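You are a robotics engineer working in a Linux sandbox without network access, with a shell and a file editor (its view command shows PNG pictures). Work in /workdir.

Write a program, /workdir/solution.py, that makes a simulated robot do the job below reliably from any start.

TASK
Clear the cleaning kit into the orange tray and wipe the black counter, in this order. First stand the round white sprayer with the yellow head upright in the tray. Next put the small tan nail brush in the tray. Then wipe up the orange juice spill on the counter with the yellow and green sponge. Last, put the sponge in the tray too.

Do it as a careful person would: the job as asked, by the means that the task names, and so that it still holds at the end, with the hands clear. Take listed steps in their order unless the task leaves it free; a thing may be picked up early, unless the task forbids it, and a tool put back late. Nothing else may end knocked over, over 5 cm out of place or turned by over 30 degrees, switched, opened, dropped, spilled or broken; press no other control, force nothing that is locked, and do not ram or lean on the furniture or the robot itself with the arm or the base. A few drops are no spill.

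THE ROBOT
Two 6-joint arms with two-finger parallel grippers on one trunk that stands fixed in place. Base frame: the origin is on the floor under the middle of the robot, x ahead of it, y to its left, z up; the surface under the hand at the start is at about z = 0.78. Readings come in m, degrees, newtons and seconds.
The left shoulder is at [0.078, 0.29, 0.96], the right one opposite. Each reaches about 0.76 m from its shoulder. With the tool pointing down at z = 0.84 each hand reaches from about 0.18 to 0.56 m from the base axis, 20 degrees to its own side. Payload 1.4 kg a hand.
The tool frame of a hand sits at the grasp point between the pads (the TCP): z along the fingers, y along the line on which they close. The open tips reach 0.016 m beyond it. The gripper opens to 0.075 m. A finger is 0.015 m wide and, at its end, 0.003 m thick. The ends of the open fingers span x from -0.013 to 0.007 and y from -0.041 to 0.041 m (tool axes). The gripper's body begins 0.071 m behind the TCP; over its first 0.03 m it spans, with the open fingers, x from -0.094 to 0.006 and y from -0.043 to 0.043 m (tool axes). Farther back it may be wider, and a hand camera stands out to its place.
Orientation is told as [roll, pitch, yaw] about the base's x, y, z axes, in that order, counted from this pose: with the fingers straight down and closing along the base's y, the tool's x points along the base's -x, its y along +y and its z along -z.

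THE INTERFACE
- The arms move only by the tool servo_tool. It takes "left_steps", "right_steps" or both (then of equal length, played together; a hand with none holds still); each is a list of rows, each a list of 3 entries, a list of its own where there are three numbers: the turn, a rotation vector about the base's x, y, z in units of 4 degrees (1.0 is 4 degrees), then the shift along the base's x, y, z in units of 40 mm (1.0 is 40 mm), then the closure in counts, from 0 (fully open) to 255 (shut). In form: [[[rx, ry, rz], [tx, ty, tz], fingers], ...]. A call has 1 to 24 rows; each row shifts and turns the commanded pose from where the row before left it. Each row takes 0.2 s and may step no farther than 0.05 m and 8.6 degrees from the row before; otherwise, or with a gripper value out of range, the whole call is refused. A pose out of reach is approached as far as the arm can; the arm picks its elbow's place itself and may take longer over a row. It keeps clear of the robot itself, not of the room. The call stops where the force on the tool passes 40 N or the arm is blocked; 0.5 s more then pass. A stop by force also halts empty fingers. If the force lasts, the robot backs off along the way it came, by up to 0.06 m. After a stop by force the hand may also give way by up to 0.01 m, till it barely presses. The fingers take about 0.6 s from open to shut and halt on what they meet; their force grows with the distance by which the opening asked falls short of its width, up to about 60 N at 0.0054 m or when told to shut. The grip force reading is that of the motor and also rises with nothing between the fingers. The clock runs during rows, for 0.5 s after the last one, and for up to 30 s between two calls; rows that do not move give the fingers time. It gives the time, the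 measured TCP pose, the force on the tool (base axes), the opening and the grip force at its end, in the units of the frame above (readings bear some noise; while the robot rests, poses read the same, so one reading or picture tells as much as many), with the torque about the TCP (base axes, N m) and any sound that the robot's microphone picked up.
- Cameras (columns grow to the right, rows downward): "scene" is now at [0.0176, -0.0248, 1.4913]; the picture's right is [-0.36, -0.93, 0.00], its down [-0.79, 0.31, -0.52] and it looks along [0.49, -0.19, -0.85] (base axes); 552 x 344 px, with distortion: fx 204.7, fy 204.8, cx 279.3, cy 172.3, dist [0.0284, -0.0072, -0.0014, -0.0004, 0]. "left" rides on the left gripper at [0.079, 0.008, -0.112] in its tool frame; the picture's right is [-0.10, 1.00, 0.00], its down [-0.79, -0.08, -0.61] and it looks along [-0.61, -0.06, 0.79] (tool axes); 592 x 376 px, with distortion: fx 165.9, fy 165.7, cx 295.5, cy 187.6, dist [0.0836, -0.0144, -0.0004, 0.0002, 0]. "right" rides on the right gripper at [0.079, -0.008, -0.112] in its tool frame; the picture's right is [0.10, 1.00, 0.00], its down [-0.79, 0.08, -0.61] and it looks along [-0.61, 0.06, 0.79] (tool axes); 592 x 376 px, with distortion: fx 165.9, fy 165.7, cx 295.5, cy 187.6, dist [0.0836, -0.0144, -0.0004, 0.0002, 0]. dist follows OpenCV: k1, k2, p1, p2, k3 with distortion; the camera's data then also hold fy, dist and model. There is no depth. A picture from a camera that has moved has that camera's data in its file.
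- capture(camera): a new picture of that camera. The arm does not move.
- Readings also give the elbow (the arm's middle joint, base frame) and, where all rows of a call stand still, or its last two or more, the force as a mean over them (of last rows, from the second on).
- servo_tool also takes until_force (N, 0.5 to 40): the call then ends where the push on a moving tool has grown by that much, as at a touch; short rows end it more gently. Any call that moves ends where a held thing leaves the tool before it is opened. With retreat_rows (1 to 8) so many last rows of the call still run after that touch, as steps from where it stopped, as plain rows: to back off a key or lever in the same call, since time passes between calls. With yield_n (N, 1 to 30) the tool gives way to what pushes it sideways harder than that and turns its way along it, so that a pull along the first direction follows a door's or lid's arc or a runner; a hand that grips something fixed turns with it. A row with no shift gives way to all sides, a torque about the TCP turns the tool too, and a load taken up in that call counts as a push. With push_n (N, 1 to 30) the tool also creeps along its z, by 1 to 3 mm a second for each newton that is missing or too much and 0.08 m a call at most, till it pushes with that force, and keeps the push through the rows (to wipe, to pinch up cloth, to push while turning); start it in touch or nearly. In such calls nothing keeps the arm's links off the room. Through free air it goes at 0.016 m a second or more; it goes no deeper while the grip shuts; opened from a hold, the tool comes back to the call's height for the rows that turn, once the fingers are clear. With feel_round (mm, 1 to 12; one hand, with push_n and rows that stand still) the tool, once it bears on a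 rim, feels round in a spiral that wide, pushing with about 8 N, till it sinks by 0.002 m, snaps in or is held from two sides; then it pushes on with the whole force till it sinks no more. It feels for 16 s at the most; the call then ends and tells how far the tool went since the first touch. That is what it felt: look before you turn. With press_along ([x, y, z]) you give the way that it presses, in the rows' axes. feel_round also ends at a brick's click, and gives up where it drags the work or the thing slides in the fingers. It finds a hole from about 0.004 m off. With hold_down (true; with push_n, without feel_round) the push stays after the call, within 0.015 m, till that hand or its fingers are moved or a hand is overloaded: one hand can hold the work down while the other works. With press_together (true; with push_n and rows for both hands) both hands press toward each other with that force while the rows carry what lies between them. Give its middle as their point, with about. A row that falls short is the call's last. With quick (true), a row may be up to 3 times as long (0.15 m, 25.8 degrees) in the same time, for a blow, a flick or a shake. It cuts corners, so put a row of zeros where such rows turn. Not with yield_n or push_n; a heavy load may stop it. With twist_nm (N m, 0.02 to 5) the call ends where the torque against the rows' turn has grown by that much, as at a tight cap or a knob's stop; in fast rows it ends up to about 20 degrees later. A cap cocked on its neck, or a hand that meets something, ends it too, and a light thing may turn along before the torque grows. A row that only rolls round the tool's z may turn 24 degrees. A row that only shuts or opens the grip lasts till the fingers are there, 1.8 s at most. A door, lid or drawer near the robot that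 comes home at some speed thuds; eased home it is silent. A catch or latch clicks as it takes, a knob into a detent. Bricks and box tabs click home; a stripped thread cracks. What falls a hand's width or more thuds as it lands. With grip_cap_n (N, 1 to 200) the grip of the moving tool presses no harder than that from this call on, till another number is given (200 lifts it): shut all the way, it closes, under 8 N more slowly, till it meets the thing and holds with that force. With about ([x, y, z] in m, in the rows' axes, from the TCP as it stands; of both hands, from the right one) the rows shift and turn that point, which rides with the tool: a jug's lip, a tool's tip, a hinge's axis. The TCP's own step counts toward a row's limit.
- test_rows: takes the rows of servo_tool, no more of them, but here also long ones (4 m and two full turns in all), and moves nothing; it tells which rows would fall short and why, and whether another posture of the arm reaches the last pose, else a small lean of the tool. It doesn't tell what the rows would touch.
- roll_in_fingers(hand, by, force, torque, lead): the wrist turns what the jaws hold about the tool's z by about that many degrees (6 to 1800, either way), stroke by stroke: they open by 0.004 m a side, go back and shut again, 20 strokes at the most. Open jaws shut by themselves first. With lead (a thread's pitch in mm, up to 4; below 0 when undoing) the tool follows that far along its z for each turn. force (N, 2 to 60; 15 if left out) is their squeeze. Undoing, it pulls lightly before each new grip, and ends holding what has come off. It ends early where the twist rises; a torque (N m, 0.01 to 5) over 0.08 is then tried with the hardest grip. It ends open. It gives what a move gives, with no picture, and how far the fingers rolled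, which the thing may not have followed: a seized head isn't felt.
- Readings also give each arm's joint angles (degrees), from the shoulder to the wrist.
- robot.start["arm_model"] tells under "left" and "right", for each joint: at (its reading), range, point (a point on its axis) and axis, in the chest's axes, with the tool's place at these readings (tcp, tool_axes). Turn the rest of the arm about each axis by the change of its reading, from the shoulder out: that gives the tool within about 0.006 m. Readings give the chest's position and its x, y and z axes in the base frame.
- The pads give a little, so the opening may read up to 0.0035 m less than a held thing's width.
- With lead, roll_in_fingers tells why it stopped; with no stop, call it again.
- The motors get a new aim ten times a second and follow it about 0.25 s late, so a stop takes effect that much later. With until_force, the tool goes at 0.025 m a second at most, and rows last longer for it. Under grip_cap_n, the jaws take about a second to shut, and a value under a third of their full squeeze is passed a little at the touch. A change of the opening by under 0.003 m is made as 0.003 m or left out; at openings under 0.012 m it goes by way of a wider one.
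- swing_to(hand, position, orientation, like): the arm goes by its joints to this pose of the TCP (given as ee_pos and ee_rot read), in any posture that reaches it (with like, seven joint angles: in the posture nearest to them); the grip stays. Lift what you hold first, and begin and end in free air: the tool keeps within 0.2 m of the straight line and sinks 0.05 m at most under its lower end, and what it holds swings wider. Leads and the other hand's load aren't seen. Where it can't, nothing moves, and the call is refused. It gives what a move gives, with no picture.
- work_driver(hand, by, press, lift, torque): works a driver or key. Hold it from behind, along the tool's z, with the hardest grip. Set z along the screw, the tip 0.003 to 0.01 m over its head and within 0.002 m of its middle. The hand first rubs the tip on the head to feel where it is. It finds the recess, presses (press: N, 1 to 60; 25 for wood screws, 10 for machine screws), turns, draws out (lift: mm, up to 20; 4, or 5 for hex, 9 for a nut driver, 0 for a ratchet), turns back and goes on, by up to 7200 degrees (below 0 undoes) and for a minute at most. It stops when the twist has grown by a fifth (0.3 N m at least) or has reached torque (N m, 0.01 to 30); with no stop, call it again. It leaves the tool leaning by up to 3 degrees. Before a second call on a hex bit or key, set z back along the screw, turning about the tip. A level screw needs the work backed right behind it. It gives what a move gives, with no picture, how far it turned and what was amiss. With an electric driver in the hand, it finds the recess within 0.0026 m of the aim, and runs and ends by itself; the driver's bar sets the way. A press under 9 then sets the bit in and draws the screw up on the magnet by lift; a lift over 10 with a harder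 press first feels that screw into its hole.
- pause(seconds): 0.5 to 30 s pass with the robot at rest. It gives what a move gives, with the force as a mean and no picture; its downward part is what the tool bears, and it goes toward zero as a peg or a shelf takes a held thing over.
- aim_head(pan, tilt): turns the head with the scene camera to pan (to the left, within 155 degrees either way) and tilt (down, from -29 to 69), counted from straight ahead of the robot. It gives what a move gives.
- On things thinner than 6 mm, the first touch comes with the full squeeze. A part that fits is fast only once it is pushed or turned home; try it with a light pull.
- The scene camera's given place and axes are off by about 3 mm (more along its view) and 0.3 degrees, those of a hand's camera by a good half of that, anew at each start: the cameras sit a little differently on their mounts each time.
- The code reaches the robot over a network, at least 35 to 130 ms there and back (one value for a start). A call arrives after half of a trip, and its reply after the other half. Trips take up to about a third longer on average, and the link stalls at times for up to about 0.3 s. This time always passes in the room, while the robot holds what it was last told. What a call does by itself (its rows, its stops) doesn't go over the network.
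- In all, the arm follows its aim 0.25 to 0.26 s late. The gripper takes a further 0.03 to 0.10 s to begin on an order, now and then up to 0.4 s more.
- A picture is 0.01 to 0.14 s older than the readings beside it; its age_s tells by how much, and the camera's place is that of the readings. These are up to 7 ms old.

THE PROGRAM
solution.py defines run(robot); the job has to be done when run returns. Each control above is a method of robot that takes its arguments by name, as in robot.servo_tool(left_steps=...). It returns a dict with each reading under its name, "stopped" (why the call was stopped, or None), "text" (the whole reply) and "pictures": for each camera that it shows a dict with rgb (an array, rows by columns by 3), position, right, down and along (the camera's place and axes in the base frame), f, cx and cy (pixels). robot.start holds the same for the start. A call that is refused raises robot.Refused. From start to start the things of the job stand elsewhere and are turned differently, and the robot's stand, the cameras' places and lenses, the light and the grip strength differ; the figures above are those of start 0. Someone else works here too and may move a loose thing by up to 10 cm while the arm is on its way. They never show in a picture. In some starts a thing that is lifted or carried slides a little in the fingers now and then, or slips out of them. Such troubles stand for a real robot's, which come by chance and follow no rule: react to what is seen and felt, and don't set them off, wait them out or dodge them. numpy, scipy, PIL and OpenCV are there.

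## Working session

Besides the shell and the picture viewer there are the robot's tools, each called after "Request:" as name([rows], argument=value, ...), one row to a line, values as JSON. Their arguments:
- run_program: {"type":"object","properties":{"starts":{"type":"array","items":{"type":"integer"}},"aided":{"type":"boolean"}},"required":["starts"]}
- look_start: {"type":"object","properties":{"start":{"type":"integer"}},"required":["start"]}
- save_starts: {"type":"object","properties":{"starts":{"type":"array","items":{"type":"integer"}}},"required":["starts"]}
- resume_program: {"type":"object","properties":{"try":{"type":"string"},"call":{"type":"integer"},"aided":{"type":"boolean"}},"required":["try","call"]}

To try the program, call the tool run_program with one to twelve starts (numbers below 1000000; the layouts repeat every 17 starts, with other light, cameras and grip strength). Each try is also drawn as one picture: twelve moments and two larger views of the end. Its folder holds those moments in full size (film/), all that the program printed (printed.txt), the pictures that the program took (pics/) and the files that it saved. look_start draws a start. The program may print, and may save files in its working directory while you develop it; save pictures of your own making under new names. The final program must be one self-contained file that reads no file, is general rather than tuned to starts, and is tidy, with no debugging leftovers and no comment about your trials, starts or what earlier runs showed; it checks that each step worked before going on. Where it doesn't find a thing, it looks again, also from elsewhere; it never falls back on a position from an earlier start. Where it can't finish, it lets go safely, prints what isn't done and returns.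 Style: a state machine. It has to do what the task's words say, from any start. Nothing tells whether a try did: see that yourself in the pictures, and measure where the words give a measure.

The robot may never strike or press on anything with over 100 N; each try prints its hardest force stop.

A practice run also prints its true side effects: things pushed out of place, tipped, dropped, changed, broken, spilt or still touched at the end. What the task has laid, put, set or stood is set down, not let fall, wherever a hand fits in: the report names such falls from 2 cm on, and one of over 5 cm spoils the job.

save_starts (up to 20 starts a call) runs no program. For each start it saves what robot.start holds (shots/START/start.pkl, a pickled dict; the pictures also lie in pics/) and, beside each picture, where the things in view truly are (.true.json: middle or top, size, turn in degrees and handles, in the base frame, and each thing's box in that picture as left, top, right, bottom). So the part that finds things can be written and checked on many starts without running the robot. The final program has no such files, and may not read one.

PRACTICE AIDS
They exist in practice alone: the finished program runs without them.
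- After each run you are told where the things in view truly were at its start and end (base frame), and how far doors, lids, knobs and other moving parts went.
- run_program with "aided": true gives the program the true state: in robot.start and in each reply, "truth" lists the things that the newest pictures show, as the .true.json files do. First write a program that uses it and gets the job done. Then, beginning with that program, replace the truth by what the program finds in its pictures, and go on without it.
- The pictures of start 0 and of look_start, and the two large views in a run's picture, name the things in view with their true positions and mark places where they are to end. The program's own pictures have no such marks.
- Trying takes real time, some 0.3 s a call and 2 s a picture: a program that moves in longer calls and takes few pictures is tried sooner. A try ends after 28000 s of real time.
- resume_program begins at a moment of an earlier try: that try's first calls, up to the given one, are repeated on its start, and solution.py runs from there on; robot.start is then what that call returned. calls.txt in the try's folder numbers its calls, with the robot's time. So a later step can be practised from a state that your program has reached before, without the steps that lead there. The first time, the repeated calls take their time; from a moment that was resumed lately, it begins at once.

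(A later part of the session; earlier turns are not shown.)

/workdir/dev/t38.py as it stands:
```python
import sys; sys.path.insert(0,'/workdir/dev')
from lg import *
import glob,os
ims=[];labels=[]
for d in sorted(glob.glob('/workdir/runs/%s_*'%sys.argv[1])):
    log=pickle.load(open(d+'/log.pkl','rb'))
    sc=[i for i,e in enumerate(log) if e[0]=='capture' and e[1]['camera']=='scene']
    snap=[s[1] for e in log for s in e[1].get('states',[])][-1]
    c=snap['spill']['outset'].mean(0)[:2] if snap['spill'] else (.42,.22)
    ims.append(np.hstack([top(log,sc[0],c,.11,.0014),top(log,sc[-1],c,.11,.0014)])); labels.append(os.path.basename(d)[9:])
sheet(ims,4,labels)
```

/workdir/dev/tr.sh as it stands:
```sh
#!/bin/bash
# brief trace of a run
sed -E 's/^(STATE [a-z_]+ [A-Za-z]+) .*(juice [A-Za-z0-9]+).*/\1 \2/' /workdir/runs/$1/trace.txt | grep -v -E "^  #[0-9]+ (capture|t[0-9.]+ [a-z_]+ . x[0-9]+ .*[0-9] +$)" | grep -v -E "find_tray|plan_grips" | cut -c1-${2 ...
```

Request:
run_program(starts=[42001,42002,42003,42004,42005,42006,42007,42008,42009,42010,42011,42012])

```text
start 42001: the program ran to its end; ended at 168 s after 117 calls; force stops 0; side effects: none; picture: runs/031_start42001/film.png
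truly, at the start (base frame, m): water sprayer middle [0.41, -0.27, 0.851], turned -90.0 degrees; tray top [0.42, -0.03, 0.784], turned -90.0 degrees; nail brush middle [0.329, 0.246, 0.797], turned -170.0 degrees; sponge middle [0.564, 0.175, 0.796]; yellow spray head middle [0.41, -0.254, 0.88], turned -90.0 degrees; red trigger middle [0.41, -0.231, 0.924], turned to -0.0 degrees (shut 0.0, open 20.0); orange tray middle [0.42, -0.03, 0.809], turned -90.0 degrees; red-striped cloth middle [0.665, 0.015, 0.781], its own corners [[0.554, 0.104, 0.782], [0.565, -0.089, 0.782], [0.775, -0.07, 0.781], [0.762, 0.12, 0.782]], 97% lying open
truly, at the end (base frame, m): water sprayer middle [0.454, -0.097, 0.855], turned -149.0 degrees; tray top [0.42, -0.03, 0.784], turned -90.0 degrees; nail brush middle [0.469, 0.015, 0.801], turned 90.0 degrees; sponge middle [0.398, 0.005, 0.8]; laundry capsule middle [0.591, 0.533, 0.794], turned 4.0 degrees; empty soap carton middle [0.606, 0.384, 0.797], turned -104.0 degrees; laundry capsule middle [0.589, 0.576, 0.794], turned -2.0 degrees; yellow spray head middle [0.468, -0.089, 0.884], turned -149.0 degrees
truly, parts that move: red trigger turns from 0 (shut) to 20 (open) degrees: -0 at the start, -0 to -0 on the way, -0 at the end; bathroom cleaner trigger turns from 0 (shut) to 20 (open) degrees: -0 at the start, -0 to -0 on the way, -0 at the end; top counter drawer slides from 0 (shut) to 420 (open) mm: 0 at the start, 0 to 0 on the way, 0 at the end; middle counter drawer slides from 0 (shut) to 420 (open) mm: 0 at the start, 0 to 0 on the way, 0 at the end; left cupboard door turns from 0 (shut) to 100 (open) degrees: 0 at the start, 0 to 0 on the way, 0 at the end
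Done: the counter is wiped and the kit is in the tray.

start 42002: the program ran to its end; ended at 174 s after 117 calls; force stops 0; side effects: none; picture: runs/031_start42002/film.png
truly, at the start (base frame, m): water sprayer middle [0.41, -0.27, 0.851], turned -90.0 degrees; tray top [0.42, -0.03, 0.784], turned -90.0 degrees; nail brush middle [0.314, 0.182, 0.797], turned 68.0 degrees; sponge middle [0.585, 0.18, 0.796]; red trigger middle [0.41, -0.231, 0.924], turned to -0.0 degrees (shut 0.0, open 20.0); yellow spray head middle [0.41, -0.254, 0.88], turned -90.0 degrees; orange tray middle [0.42, -0.03, 0.809], turned -90.0 degrees; checked cloth middle [0.628, -0.184, 0.792], its own corners [[0.675, -0.123, 0.781], [0.551, -0.095, 0.781], [0.556, -0.281, 0.781], [0.668, -0.243, 0.781]], 52% lying open
truly, at the end (base frame, m): water sprayer middle [0.454, -0.094, 0.855], turned -149.0 degrees; tray top [0.42, -0.03, 0.784], turned -90.0 degrees; nail brush middle [0.464, 0.019, 0.801], turned -89.0 degrees; sponge middle [0.39, 0.004, 0.8]; laundry capsule middle [0.591, 0.533, 0.794], turned 4.0 degrees; laundry capsule middle [0.589, 0.576, 0.794], turned -2.0 degrees; empty soap carton middle [0.606, 0.384, 0.797], turned -104.0 degrees; yellow spray head middle [0.468, -0.085, 0.884], turned -149.0 degrees
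truly, parts that move: red trigger turns from 0 (shut) to 20 (open) degrees: -0 at the start, -0 to -0 on the way, -0 at the end; bathroom cleaner trigger turns from 0 (shut) to 20 (open) degrees: -0 at the start, -0 to -0 on the way, -0 at the end; top counter drawer slides from 0 (shut) to 420 (open) mm: 0 at the start, 0 to 0 on the way, 0 at the end; left cupboard door turns from 0 (shut) to 100 (open) degrees: 0 at the start, 0 to 0 on the way, 0 at the end
Done: the counter is wiped and the kit is in the tray.

start 42003: the program ran to its end; ended at 170 s after 118 calls; force stops 0; side effects: none; picture: runs/031_start42003/film.png
truly, at the start (base frame, m): water sprayer middle [0.46, -0.22, 0.851], turned -90.0 degrees; tray top [0.47, 0.02, 0.784], turned -90.0 degrees; nail brush middle [0.379, 0.229, 0.797], turned 27.0 degrees; sponge middle [0.619, 0.278, 0.796]; yellow spray head middle [0.46, -0.204, 0.88], turned -90.0 degrees; red trigger middle [0.46, -0.181, 0.924], turned to -0.0 degrees (shut 0.0, open 20.0); orange tray middle [0.47, 0.02, 0.809], turned -90.0 degrees
truly, at the end (base frame, m): water sprayer middle [0.503, -0.044, 0.855], turned -150.0 degrees; tray top [0.47, 0.02, 0.784], turned -90.0 degrees; nail brush middle [0.427, 0.033, 0.801], turned -90.0 degrees; sponge middle [0.507, 0.052, 0.8]
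truly, parts that move: red trigger turns from 0 (shut) to 20 (open) degrees: -0 at the start, -0 to -0 on the way, -0 at the end; bathroom cleaner trigger turns from 0 (shut) to 20 (open) degrees: -0 at the start, -0 to -0 on the way, -0 at the end; top counter drawer slides from 0 (shut) to 420 (open) mm: 0 at the start, 0 to 0 on the way, 0 at the end; left cupboard door turns from 0 (shut) to 100 (open) degrees: 0 at the start, 0 to 0 on the way, 0 at the end
Done: the counter is wiped and the kit is in the tray.

start 42004: the program ran to its end; ended at 209 s after 142 calls; force stops 0; side effects: none; picture: runs/031_start42004/film.png
truly, at the start (base frame, m): water sprayer middle [0.36, -0.27, 0.851], turned -90.0 degrees; tray top [0.349, -0.038, 0.784], turned -95.0 degrees; nail brush middle [0.265, 0.282, 0.797], turned -112.0 degrees; sponge middle [0.553, 0.2, 0.796]; orange tray middle [0.349, -0.038, 0.809], turned -95.0 degrees; red trigger middle [0.36, -0.231, 0.924], turned to -0.0 degrees (shut 0.0, open 20.0); yellow spray head middle [0.36, -0.254, 0.88], turned -90.0 degrees; empty soap carton middle [0.556, 0.384, 0.797], turned -104.0 degrees; checked cloth middle [0.578, -0.184, 0.792], its own corners [[0.625, -0.123, 0.781], [0.501, -0.095, 0.781], [0.506, -0.281, 0.781], [0.618, -0.243, 0.781]], 52% lying open; red-striped cloth middle [0.615, 0.015, 0.781], its own corners [[0.504, 0.104, 0.782], [0.515, -0.089, 0.782], [0.725, -0.07, 0.781], [0.712, 0.12, 0.782]], 97% lying open; top counter drawer middle [0.454, 0.365, 0.63], slid to 0.0 (shut 0.0, open 0.42); bathroom cleaner trigger middle [0.743, 0.204, 1.005], turned to -0.0 degrees (shut 0.0, open 20.0); laundry capsule middle [0.541, 0.533, 0.794], turned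 4.0 degrees
truly, at the end (base frame, m): water sprayer middle [0.382, -0.105, 0.855], turned -139.0 degrees; tray top [0.349, -0.038, 0.784], turned -95.0 degrees; nail brush middle [0.298, -0.065, 0.801], turned 85.0 degrees; sponge middle [0.37, 0.013, 0.8]; yellow spray head middle [0.394, -0.094, 0.884], turned -139.0 degrees; laundry capsule middle [0.541, 0.533, 0.794], turned 4.0 degrees; laundry capsule middle [0.539, 0.576, 0.794], turned -2.0 degrees; empty soap carton middle [0.556, 0.384, 0.797], turned -104.0 degrees; capsule box middle [0.57, 0.555, 0.8], turned -90.0 degrees; red trigger middle [0.412, -0.079, 0.928], turned to -0.0 degrees (shut 0.0, open 20.0); laundry capsule middle [0.601, 0.534, 0.794], turned -4.0 degrees; laundry capsule middle [0.6, 0.577, 0.794], turned 3.0 degrees
truly, parts that move: red trigger turns from 0 (shut) to 20 (open) degrees: -0 at the start, -0 to -0 on the way, -0 at the end; top counter drawer slides from 0 (shut) to 420 (open) mm: 0 at the start, 0 to 0 on the way, 0 at the end; bathroom cleaner trigger turns from 0 (shut) to 20 (open) degrees: -0 at the start, -0 to -0 on the way, -0 at the end; middle counter drawer slides from 0 (shut) to 420 (open) mm: 0 at the start, 0 to 0 on the way, 0 at the end; left cupboard door turns from 0 (shut) to 100 (open) degrees: 0 at the start, 0 to 0 on the way, 0 at the end
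Setback in grasp: the sprayer has slid in the fingers
Setback in set_aside: stopped in row 4 (right hand): the held thing left the tool; the commanded pose is now the measured one
Done: the counter is wiped and the kit is in the tray.

start 42005: the program ran to its end; ended at 181 s after 124 calls; force stops 0; side effects: none; picture: runs/031_start42005/film.png
truly, at the start (base frame, m): water sprayer middle [0.41, -0.27, 0.851], turned -90.0 degrees; tray top [0.42, -0.03, 0.784], turned -90.0 degrees; nail brush middle [0.323, 0.173, 0.797], turned -165.0 degrees; sponge middle [0.597, 0.253, 0.796]; red trigger middle [0.41, -0.231, 0.924], turned to -0.0 degrees (shut 0.0, open 20.0); yellow spray head middle [0.41, -0.254, 0.88], turned -90.0 degrees; orange tray middle [0.42, -0.03, 0.809], turned -90.0 degrees; checked cloth middle [0.628, -0.184, 0.792], its own corners [[0.675, -0.123, 0.781], [0.551, -0.095, 0.781], [0.556, -0.281, 0.781], [0.668, -0.243, 0.781]], 52% lying open; red-striped cloth middle [0.665, 0.015, 0.781], its own corners [[0.554, 0.104, 0.782], [0.565, -0.089, 0.782], [0.775, -0.07, 0.781], [0.762, 0.12, 0.782]], 97% lying open
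truly, at the end (base frame, m): water sprayer middle [0.453, -0.096, 0.855], turned -149.0 degrees; tray top [0.42, -0.03, 0.784], turned -90.0 degrees; nail brush middle [0.465, 0.013, 0.801], turned 90.0 degrees; sponge middle [0.391, -0.001, 0.8]; laundry capsule middle [0.591, 0.533, 0.794], turned 4.0 degrees; laundry capsule middle [0.589, 0.576, 0.794], turned -2.0 degrees; empty soap carton middle [0.606, 0.384, 0.797], turned -104.0 degrees
truly, parts that move: red trigger turns from 0 (shut) to 20 (open) degrees: -0 at the start, -0 to -0 on the way, -0 at the end; bathroom cleaner trigger turns from 0 (shut) to 20 (open) degrees: -0 at the start, -0 to -0 on the way, -0 at the end; top counter drawer slides from 0 (shut) to 420 (open) mm: 0 at the start, 0 to 0 on the way, 0 at the end; left cupboard door turns from 0 (shut) to 100 (open) degrees: 0 at the start, 0 to 0 on the way, 0 at the end
Done: the counter is wiped and the kit is in the tray.

start 42006: the program ran to its end; ended at 197 s after 152 calls; force stops 0; side effects: none; picture: runs/031_start42006/film.png
truly, at the start (base frame, m): water sprayer middle [0.46, -0.27, 0.851], turned -90.0 degrees; tray top [0.47, -0.03, 0.784], turned -90.0 degrees; nail brush middle [0.37, 0.178, 0.797], turned 138.0 degrees; sponge middle [0.642, 0.262, 0.796]; yellow spray head middle [0.46, -0.254, 0.88], turned -90.0 degrees; red trigger middle [0.46, -0.231, 0.924], turned to -0.0 degrees (shut 0.0, open 20.0); orange tray middle [0.47, -0.03, 0.809], turned -90.0 degrees
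truly, at the end (base frame, m): water sprayer middle [0.504, -0.095, 0.855], turned -146.0 degrees; tray top [0.47, -0.03, 0.784], turned -90.0 degrees; nail brush middle [0.424, -0.043, 0.801], turned 91.0 degrees; sponge middle [0.506, 0.009, 0.8]
truly, parts that move: red trigger turns from 0 (shut) to 20 (open) degrees: -0 at the start, -0 to -0 on the way, -0 at the end; bathroom cleaner trigger turns from 0 (shut) to 20 (open) degrees: -0 at the start, -0 to -0 on the way, -0 at the end; top counter drawer slides from 0 (shut) to 420 (open) mm: 0 at the start, 0 to 0 on the way, 0 at the end; left cupboard door turns from 0 (shut) to 100 (open) degrees: 0 at the start, 0 to 0 on the way, 0 at the end
Done: the counter is wiped and the kit is in the tray.

start 42007: the program ran to its end; ended at 207 s after 145 calls; force stops 0; side effects: none; picture: runs/031_start42007/film.png
truly, at the start (base frame, m): water sprayer middle [0.46, -0.27, 0.851], turned -90.0 degrees; tray top [0.443, -0.057, 0.784], turned 4.0 degrees; nail brush middle [0.44, 0.14, 0.797], turned -15.0 degrees; sponge middle [0.664, 0.201, 0.796]; yellow spray head middle [0.46, -0.254, 0.88], turned -90.0 degrees; red trigger middle [0.46, -0.231, 0.924], turned to -0.0 degrees (shut 0.0, open 20.0); orange tray middle [0.443, -0.057, 0.809], turned 4.0 degrees
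truly, at the end (base frame, m): water sprayer middle [0.509, -0.09, 0.855], turned -157.0 degrees; tray top [0.443, -0.057, 0.784], turned 4.0 degrees; nail brush middle [0.43, -0.015, 0.801], turned 4.0 degrees; sponge middle [0.403, -0.091, 0.8]
truly, parts that move: red trigger turns from 0 (shut) to 20 (open) degrees: -0 at the start, -0 to -0 on the way, -0 at the end; bathroom cleaner trigger turns from 0 (shut) to 20 (open) degrees: -0 at the start, -0 to -0 on the way, -0 at the end; top counter drawer slides from 0 (shut) to 420 (open) mm: 0 at the start, 0 to 0 on the way, 0 at the end; left cupboard door turns from 0 (shut) to 100 (open) degrees: 0 at the start, 0 to 0 on the way, 0 at the end
Done: the counter is wiped and the kit is in the tray.

start 42008: the program ran to its end; ended at 178 s after 122 calls; force stops 0; side effects: none; picture: runs/031_start42008/film.png
truly, at the start (base frame, m): water sprayer middle [0.46, -0.22, 0.851], turned -90.0 degrees; tray top [0.439, 0.004, 0.784], turned 80.0 degrees; nail brush middle [0.355, 0.317, 0.797], turned 108.0 degrees; sponge middle [0.619, 0.256, 0.796]; yellow spray head middle [0.46, -0.204, 0.88], turned -90.0 degrees; red trigger middle [0.46, -0.181, 0.924], turned to -0.0 degrees (shut 0.0, open 20.0); orange tray middle [0.439, 0.004, 0.809], turned 80.0 degrees; empty soap carton middle [0.656, 0.434, 0.797], turned -104.0 degrees
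truly, at the end (base frame, m): water sprayer middle [0.461, -0.064, 0.855], turned -145.0 degrees; tray top [0.439, 0.004, 0.784], turned 80.0 degrees; nail brush middle [0.388, -0.004, 0.801], turned -100.0 degrees; sponge middle [0.475, 0.038, 0.8]
truly, parts that move: red trigger turns from 0 (shut) to 20 (open) degrees: -0 at the start, -0 to -0 on the way, -0 at the end; top counter drawer slides from 0 (shut) to 420 (open) mm: 0 at the start, 0 to 0 on the way, 0 at the end; middle counter drawer slides from 0 (shut) to 420 (open) mm: 0 at the start, 0 to 0 on the way, 0 at the end; bathroom cleaner trigger turns from 0 (shut) to 20 (open) degrees: -0 at the start, -0 to -0 on the way, -0 at the end; left cupboard door turns from 0 (shut) to 100 (open) degrees: 0 at the start, 0 to 0 on the way, 0 at the end
Done: the counter is wiped and the kit is in the tray.

start 42009: the program ran to its end; ended at 203 s after 137 calls; force stops 0; side effects: none; picture: runs/031_start42009/film.png
truly, at the start (base frame, m): water sprayer middle [0.46, -0.27, 0.851], turned -90.0 degrees; tray top [0.47, -0.03, 0.784], turned -90.0 degrees; nail brush middle [0.385, 0.258, 0.797], turned 98.0 degrees; sponge middle [0.623, 0.195, 0.796]; yellow spray head middle [0.46, -0.254, 0.88], turned -90.0 degrees; red trigger middle [0.46, -0.231, 0.924], turned to -0.0 degrees (shut 0.0, open 20.0); orange tray middle [0.47, -0.03, 0.809], turned -90.0 degrees
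truly, at the end (base frame, m): water sprayer middle [0.505, -0.101, 0.855], turned -145.0 degrees; tray top [0.47, -0.03, 0.784], turned -90.0 degrees; nail brush middle [0.423, -0.058, 0.801], turned 90.0 degrees; sponge middle [0.485, 0.022, 0.8]
truly, parts that move: red trigger turns from 0 (shut) to 20 (open) degrees: -0 at the start, -0 to -0 on the way, -0 at the end; bathroom cleaner trigger turns from 0 (shut) to 20 (open) degrees: -0 at the start, -0 to -0 on the way, -0 at the end; top counter drawer slides from 0 (shut) to 420 (open) mm: 0 at the start, 0 to 0 on the way, 0 at the end; left cupboard door turns from 0 (shut) to 100 (open) degrees: 0 at the start, 0 to 0 on the way, 0 at the end
Setback in grasp: the nail brush has been moved
Done: the counter is wiped and the kit is in the tray.

start 42010: the program ran to its end; ended at 190 s after 125 calls; force stops 0; side effects: none; picture: runs/031_start42010/film.png
truly, at the start (base frame, m): water sprayer middle [0.36, -0.22, 0.851], turned -90.0 degrees; tray top [0.33, 0.014, 0.784], turned 90.0 degrees; nail brush middle [0.297, 0.327, 0.797], turned -120.0 degrees; sponge middle [0.564, 0.228, 0.796]; red trigger middle [0.36, -0.181, 0.924], turned to -0.0 degrees (shut 0.0, open 20.0); orange tray middle [0.33, 0.014, 0.809], turned 90.0 degrees; yellow spray head middle [0.36, -0.204, 0.88], turned -90.0 degrees; empty soap carton middle [0.556, 0.434, 0.797], turned -104.0 degrees; checked cloth middle [0.578, -0.134, 0.792], its own corners [[0.625, -0.073, 0.781], [0.501, -0.045, 0.781], [0.506, -0.231, 0.781], [0.618, -0.193, 0.781]], 52% lying open; red-striped cloth middle [0.615, 0.065, 0.781], its own corners [[0.504, 0.154, 0.782], [0.515, -0.039, 0.782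], [0.725, -0.02, 0.781], [0.712, 0.17, 0.782]], 97% lying open; top counter drawer middle [0.454, 0.415, 0.63], slid to 0.0 (shut 0.0, open 0.42); bathroom cleaner trigger middle [0.743, 0.254, 1.005], turned to -0.0 degrees (shut 0.0, open 20.0)
truly, at the end (base frame, m): water sprayer middle [0.364, -0.052, 0.855], turned -149.0 degrees; tray top [0.33, 0.014, 0.784], turned 90.0 degrees; nail brush middle [0.379, 0.062, 0.801], turned 90.0 degrees; sponge middle [0.31, 0.051, 0.8]; empty soap carton middle [0.556, 0.434, 0.797], turned -104.0 degrees; laundry capsule middle [0.541, 0.583, 0.794], turned 4.0 degrees; laundry capsule middle [0.539, 0.626, 0.794], turned -2.0 degrees; capsule box middle [0.57, 0.605, 0.8], turned -90.0 degrees; yellow spray head middle [0.378, -0.044, 0.884], turned -149.0 degrees; laundry capsule middle [0.601, 0.584, 0.794], turned -4.0 degrees
truly, parts that move: red trigger turns from 0 (shut) to 20 (open) degrees: -0 at the start, -0 to -0 on the way, -0 at the end; top counter drawer slides from 0 (shut) to 420 (open) mm: 0 at the start, 0 to 0 on the way, 0 at the end; bathroom cleaner trigger turns from 0 (shut) to 20 (open) degrees: -0 at the start, -0 to -0 on the way, -0 at the end; middle counter drawer slides from 0 (shut) to 420 (open) mm: 0 at the start, 0 to 0 on the way, 0 at the end; left cupboard door turns from 0 (shut) to 100 (open) degrees: 0 at the start, 0 to 0 on the way, 0 at the end
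Done: the counter is wiped and the kit is in the tray.

start 42011: the program ran to its end; ended at 219 s after 151 calls; force stops 0; side effects: none; picture: runs/031_start42011/film.png
truly, at the start (base frame, m): water sprayer middle [0.46, -0.22, 0.851], turned -90.0 degrees; tray top [0.449, 0.029, 0.784], turned 89.0 degrees; nail brush middle [0.366, 0.311, 0.797], turned 7.0 degrees; sponge middle [0.678, 0.272, 0.796]; yellow spray head middle [0.46, -0.204, 0.88], turned -90.0 degrees; red trigger middle [0.46, -0.181, 0.924], turned to -0.0 degrees (shut 0.0, open 20.0); orange tray middle [0.449, 0.029, 0.809], turned 89.0 degrees; empty soap carton middle [0.656, 0.434, 0.797], turned -104.0 degrees
truly, at the end (base frame, m): water sprayer middle [0.479, -0.036, 0.855], turned -149.0 degrees; tray top [0.449, 0.029, 0.784], turned 89.0 degrees; nail brush middle [0.5, 0.075, 0.801], turned -90.0 degrees; sponge middle [0.43, 0.068, 0.8]
truly, parts that move: red trigger turns from 0 (shut) to 20 (open) degrees: -0 at the start, -0 to -0 on the way, -0 at the end; bathroom cleaner trigger turns from 0 (shut) to 20 (open) degrees: -0 at the start, -0 to -0 on the way, -0 at the end; top counter drawer slides from 0 (shut) to 420 (open) mm: 0 at the start, 0 to 0 on the way, 0 at the end; middle counter drawer slides from 0 (shut) to 420 (open) mm: 0 at the start, 0 to 0 on the way, 0 at the end; left cupboard door turns from 0 (shut) to 100 (open) degrees: 0 at the start, 0 to 0 on the way, 0 at the end
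Done: the counter is wiped and the kit is in the tray.

start 42012: the program ran to its end; ended at 238 s after 157 calls; force stops 0; side effects: none; picture: runs/031_start42012/film.png
truly, at the start (base frame, m): water sprayer middle [0.41, -0.32, 0.851], turned -90.0 degrees; tray top [0.414, -0.068, 0.784], turned -98.0 degrees; nail brush middle [0.328, 0.16, 0.797], turned -142.0 degrees; sponge middle [0.618, 0.197, 0.796]; yellow spray head middle [0.41, -0.304, 0.88], turned -90.0 degrees; red trigger middle [0.41, -0.281, 0.924], turned to -0.0 degrees (shut 0.0, open 20.0); orange tray middle [0.414, -0.068, 0.809], turned -98.0 degrees; empty soap carton middle [0.606, 0.334, 0.797], turned -104.0 degrees
truly, at the end (base frame, m): water sprayer middle [0.436, -0.141, 0.855], turned -153.0 degrees; tray top [0.414, -0.068, 0.784], turned -98.0 degrees; nail brush middle [0.376, -0.023, 0.801], turned 83.0 degrees; sponge middle [0.456, -0.029, 0.8]; yellow spray head middle [0.451, -0.134, 0.884], turned -153.0 degrees; laundry capsule middle [0.591, 0.483, 0.794], turned 4.0 degrees; laundry capsule middle [0.589, 0.526, 0.794], turned -2.0 degrees; red trigger middle [0.471, -0.123, 0.928], turned to -0.0 degrees (shut 0.0, open 20.0); empty soap carton middle [0.606, 0.334, 0.797], turned -104.0 degrees; capsule box middle [0.62, 0.505, 0.8], turned -90.0 degrees
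truly, parts that move: red trigger turns from 0 (shut) to 20 (open) degrees: -0 at the start, -0 to -0 on the way, -0 at the end; bathroom cleaner trigger turns from 0 (shut) to 20 (open) degrees: -0 at the start, -0 to -0 on the way, -0 at the end; top counter drawer slides from 0 (shut) to 420 (open) mm: 0 at the start, 0 to 0 on the way, 0 at the end; left cupboard door turns from 0 (shut) to 100 (open) degrees: 0 at the start, 0 to 0 on the way, 0 at the end
Setback in grasp: the nail brush is not where it was
Done: the counter is wiped and the kit is in the tray.
```

```bash
cd /workdir && python3 dev/t38.py 031; python3 dev/t40.py 031; bash dev/tr.sh 031_start42004 190 | sed -n 1,60p
```

```text
031_start42001 Spr   6  -3 y -3 | Bru   5  -5 y -2 | Spo   3  -9 y  0 0/1 0/1 1/2 0/0 wipes 1 aside 0 nudge 0 cling 0 left 2
031_start42002 Spr   6  -2 y -3 | Bru   3  -2 y -1 | Spo   0  -5 y -1 1/2 0/1 0/1 0/0 wipes 1 aside 0 nudge 0 cling 0 left 0
031_start42003 Spr   5   0 y -5 | Bru   6  -2 y  0 | Spo   3  -6 y  0 1/1 1/2 1/3 0/0 wipes 1 aside 0 nudge 0 cling 0 left 0
031_start42004 Spr   9  -1 y -6 | Bru   4  -2 y  1 | Spo   7  -2 y -2 2/8 0/3 1/3 0/1 0/1 wipes 1 aside 1 nudge 0 cling 0 left 3
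031_start42005 Spr   5  -3 y -4 | Bru   3  -3 y -3 | Spo   2  -4 y -1 0/1 1/2 1/2 0/0 wipes 1 aside 0 nudge 0 cling 0 left 6
031_start42006 Spr   3  -1 y -2 | Bru   8  -4 y  1 | Spo  11  -5 y -1 1/3 1/1 0/1 0/0 wipes 1 aside 1 nudge 0 cling 0 left 4
031_start42007 Spr   3  -4 y -1 | Bru   7  -4 y -1 | Spo   8  -1 y  1 1/1 0/1 0/2 0/0 wipes 1 aside 1 nudge 0 cling 0 left 2
031_start42008 Spr   6   0 y -2 | Bru   4  -1 y  0 | Spo   4  -4 y  0 1/1 0/2 1/2 0/0 wipes 1 aside 0 nudge 0 cling 0 left 2
031_start42009 Spr   5  -6 y 11 | Bru   7  -3 y  0 | Spo   7  -1 y -1 0/2 0/2 0/1 0/1 wipes 1 aside 0 nudge 1 cling 0 left 0
031_start42010 Spr   4  -3 y -1 | Bru   6  -2 y  0 | Spo   5  -7 y -2 1/2 1/1 0/0 0/1 wipes 1 aside 0 nudge 0 cling 0 left 0
031_start42011 Spr   3   0 y -1 | Bru   7  -3 y -1 | Spo   5  -5 y  0 1/2 0/1 0/1 0/0 wipes 1 aside 1 nudge 0 cling 0 left 2
031_start42012 Spr   1  -5 y  0 | Bru   5   3 y  0 | Spo   2  -4 y  2 0/2 0/1 1/2 0/0 wipes 1 aside 1 nudge 0 cling 0 left 4
STATE survey None juice None
STATE choose None juice 543
STATE calibrate Sprayer juice 543
    calibrate (np.True_, array([ 0.5062,  0.3399,  0.1179,  1.2419, -1.2585,  4.1092]), array([ 0.0032, -0.0204, -0.008 ]))
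STATE reach Sprayer juice 543
    look_closely Sprayer(0.359 -0.283 0.776 y90 t0)
STATE grasp Sprayer juice 543
  #17 t33.1 servo r x4  [0.364, -0.3271, 0.9731] [-3.5, -28.3, 94.7] [4.0, -0.8, 2.6] 0.06 0.1   err 0.1 -0.5 1.1
    look_closely Sprayer(0.358 -0.284 0.775 y89 t0)
  #19 t34.6 servo r x3  [0.3644, -0.3037, 0.9664] [-4.6, -27.8, 94.7] [3.6, -2.0, 1.7] 0.06 0.0   err 0.5 -1.4 -1.9
    look_closely Sprayer(0.359 -0.281 0.777 y90 t0)
  #21 t35.6 servo r x1  [0.3639, -0.2942, 0.9634] [-4.0, -28.5, 94.6] [-2.4, 0.0, -0.9] 0.06 0.1   err 1.1 0.2 0.6
  #22 t36.4 servo r x1  [0.3652, -0.2867, 0.9618] [-4.1, -28.2, 94.7] [3.9, -2.4, 1.7] 0.06 0.0   err 0.0 -0.8 0.7
  #23 t37.2 servo r x1  [0.364, -0.2803, 0.9601] [-4.0, -28.6, 94.7] [4.0, -1.2, 0.7] 0.06 0.1   err -0.1 0.6 0.2
  #24 t38.0 servo r x1  [0.365, -0.2737, 0.9587] [-4.1, -28.3, 94.9] [3.7, -1.3, 0.6] 0.06 0.1   err -0.4 -0.2 -0.3
  #25 t38.8 servo r x1  [0.3651, -0.2677, 0.9563] [-4.2, -28.5, 94.4] [3.1, -0.5, 0.7] 0.06 0.1   err 0.2 -0.1 -0.3
  #28 t42.5 servo r x4  [0.3641, -0.2669, 0.9775] [-3.6, -28.8, 94.2] [3.5, -0.4, -3.2] 0.0192 50.3   err 1.6 0.6 3.4
    find_held (array([ 0.2396, -2.487 ,  0.3542]), array([-0.0077,  0.0001,  0.0031]))
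SETBACK the sprayer has slid in the fingers
STATE recover Sprayer juice 543
STATE set_aside Sprayer juice 543
    plan_counter_spot (0.359 -0.281 0.780 y75 t0)
  #30 t45.6 servo r x4  [0.3635, -0.2775, 0.9955] [-5.1, -31.0, 80.4] [1.1, -0.5, -1.0] 0.0 39.6 stopped in row 4 (right hand): the held thing left the tool; the commanded pose is now the me
SETBACK stopped in row 4 (right hand): the held thing left the tool; the commanded pose is now the measured one
STATE recover Sprayer juice 543
  #32 t49.3 servo r x6  [0.3463, -0.3343, 1.0097] [-4.4, -30.7, 80.1] [-4.7, 3.0, -3.3] 0.0505 0.1   err 1.1 0.5 1.5
STATE survey Sprayer juice 543
STATE choose Sprayer juice 543
STATE reach Sprayer juice 543
    look_closely Sprayer(0.360 -0.290 0.777 y77 t0)
STATE grasp Sprayer juice 543
  #40 t66.0 servo r x4  [0.3531, -0.3336, 0.9757] [-4.6, -28.5, 81.9] [4.1, -1.5, 2.3] 0.0605 0.1   err -0.8 -2.2 -0.0
  #41 t66.8 servo r x1  [0.3503, -0.3343, 0.9744] [-4.0, -28.6, 81.7] [5.2, -1.6, 1.3] 0.0605 0.1   err 0.9 0.3 0.3
    look_closely Sprayer(0.358 -0.292 0.776 y78 t0)
  #43 t68.2 servo r x3  [0.3561, -0.3096, 0.9678] [-4.7, -28.3, 82.9] [2.2, -2.4, 1.5] 0.0605 0.1   err -1.5 0.5 -1.7
    look_closely Sprayer(0.359 -0.289 0.775 y77 t0)
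  #45 t69.2 servo r x1  [0.3589, -0.3031, 0.9618] [-4.1, -28.6, 82.2] [-0.5, -1.3, 3.2] 0.0605 0.0   err 2.0 -0.7 0.7
  #46 t70.0 servo r x1  [0.3601, -0.2952, 0.9621] [-4.7, -28.7, 82.5] [4.8, -2.6, 2.3] 0.0605 0.0   err -0.3 0.1 -0.6
  #47 t70.8 servo r x1  [0.3613, -0.2883, 0.9582] [-4.3, -28.8, 82.4] [-0.6, -2.0, 1.0] 0.0605 0.1   err 0.2 0.6 1.1
  #48 t71.6 servo r x1  [0.3634, -0.2831, 0.9563] [-4.2, -28.9, 82.3] [0.5, -0.5, 1.9] 0.0605 0.1   err 0.9 -0.2 0.5
  #49 t72.4 servo r x1  [0.3648, -0.2757, 0.956] [-4.1, -28.7, 81.8] [2.9, -1.4, 0.2] 0.0605 0.1   err -0.7 0.3 -0.6
  #52 t76.1 servo r x4  [0.3636, -0.2755, 0.9794] [-4.0, -28.5, 81.9] [-2.5, 0.3, -3.3] 0.019 49.8   err 1.1 1.1 2.1
    find_held (array([-0.2578,  0.2393,  0.0138]), array([ 0.0001,  0.0008, -0.003 ]))
STATE stow Sprayer juice 543
    plan_spot (0.379 -0.107 0.784 y40 t0)
    find_held (array([-0.382 , -0.9005,  0.0506]), array([-0.0032,  0.0016,  0.0003]))
  #57 t83.7 servo r x7  [0.3798, -0.0946, 0.9925] [-5.5, -31.7, 44.3] [3.4, 2.3, 0.5] 0.019 50.3   err 2.5 -0.4 -3.2
    find_held (array([-0.1411,  0.15  , -0.023 ]), array([0.0001, 0.0002, 0.0008]))
  #59 t85.0 servo r x2  [0.3817, -0.0915, 0.9782] [-5.1, -31.5, 44.4] [0.7, 1.0, 0.3] 0.019 49.5   err 0.7 0.7 0.2
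    find_held (array([-0.0949, -0.3709,  0.0722]), array([-0.0012,  0.0001,  0.0008]))
  #61 t86.9 servo r x5  [0.3839, -0.0911, 0.9681] [-5.9, -32.9, 45.0] [5.6, 2.3, 3.9] 0.019 50.2   err -5.0 -0.6 -3.2
  #63 t90.3 servo r x6  [0.3414, -0.125, 0.9864] [-6.1, -33.8, 44.8] [-0.4, 1.4, -0.4] 0.05 0.1   err -3.7 0.0 0.8
STATE survey Sprayer juice 543
STATE choose Sprayer juice 541
STATE calibrate Brush juice 541
    calibrate (np.True_, array([-0.4086,  0.1219,  0.0027, -1.1333,  0.0578, -1.6254]), array([-0.0047, -0.001 , -0.002 ]))
STATE reach Brush juice 541
    look_closely Brush(0.263 0.282 0.779 y68 t0)
STATE grasp Brush juice 541
  #76 t110.5 servo l x3  [0.256, 0.267, 0.8403] [1.4, -19.6, 68.2] [-1.2, -1.4, 1.4] 0.062 0.0   err 2.4 2.0 1.8
```

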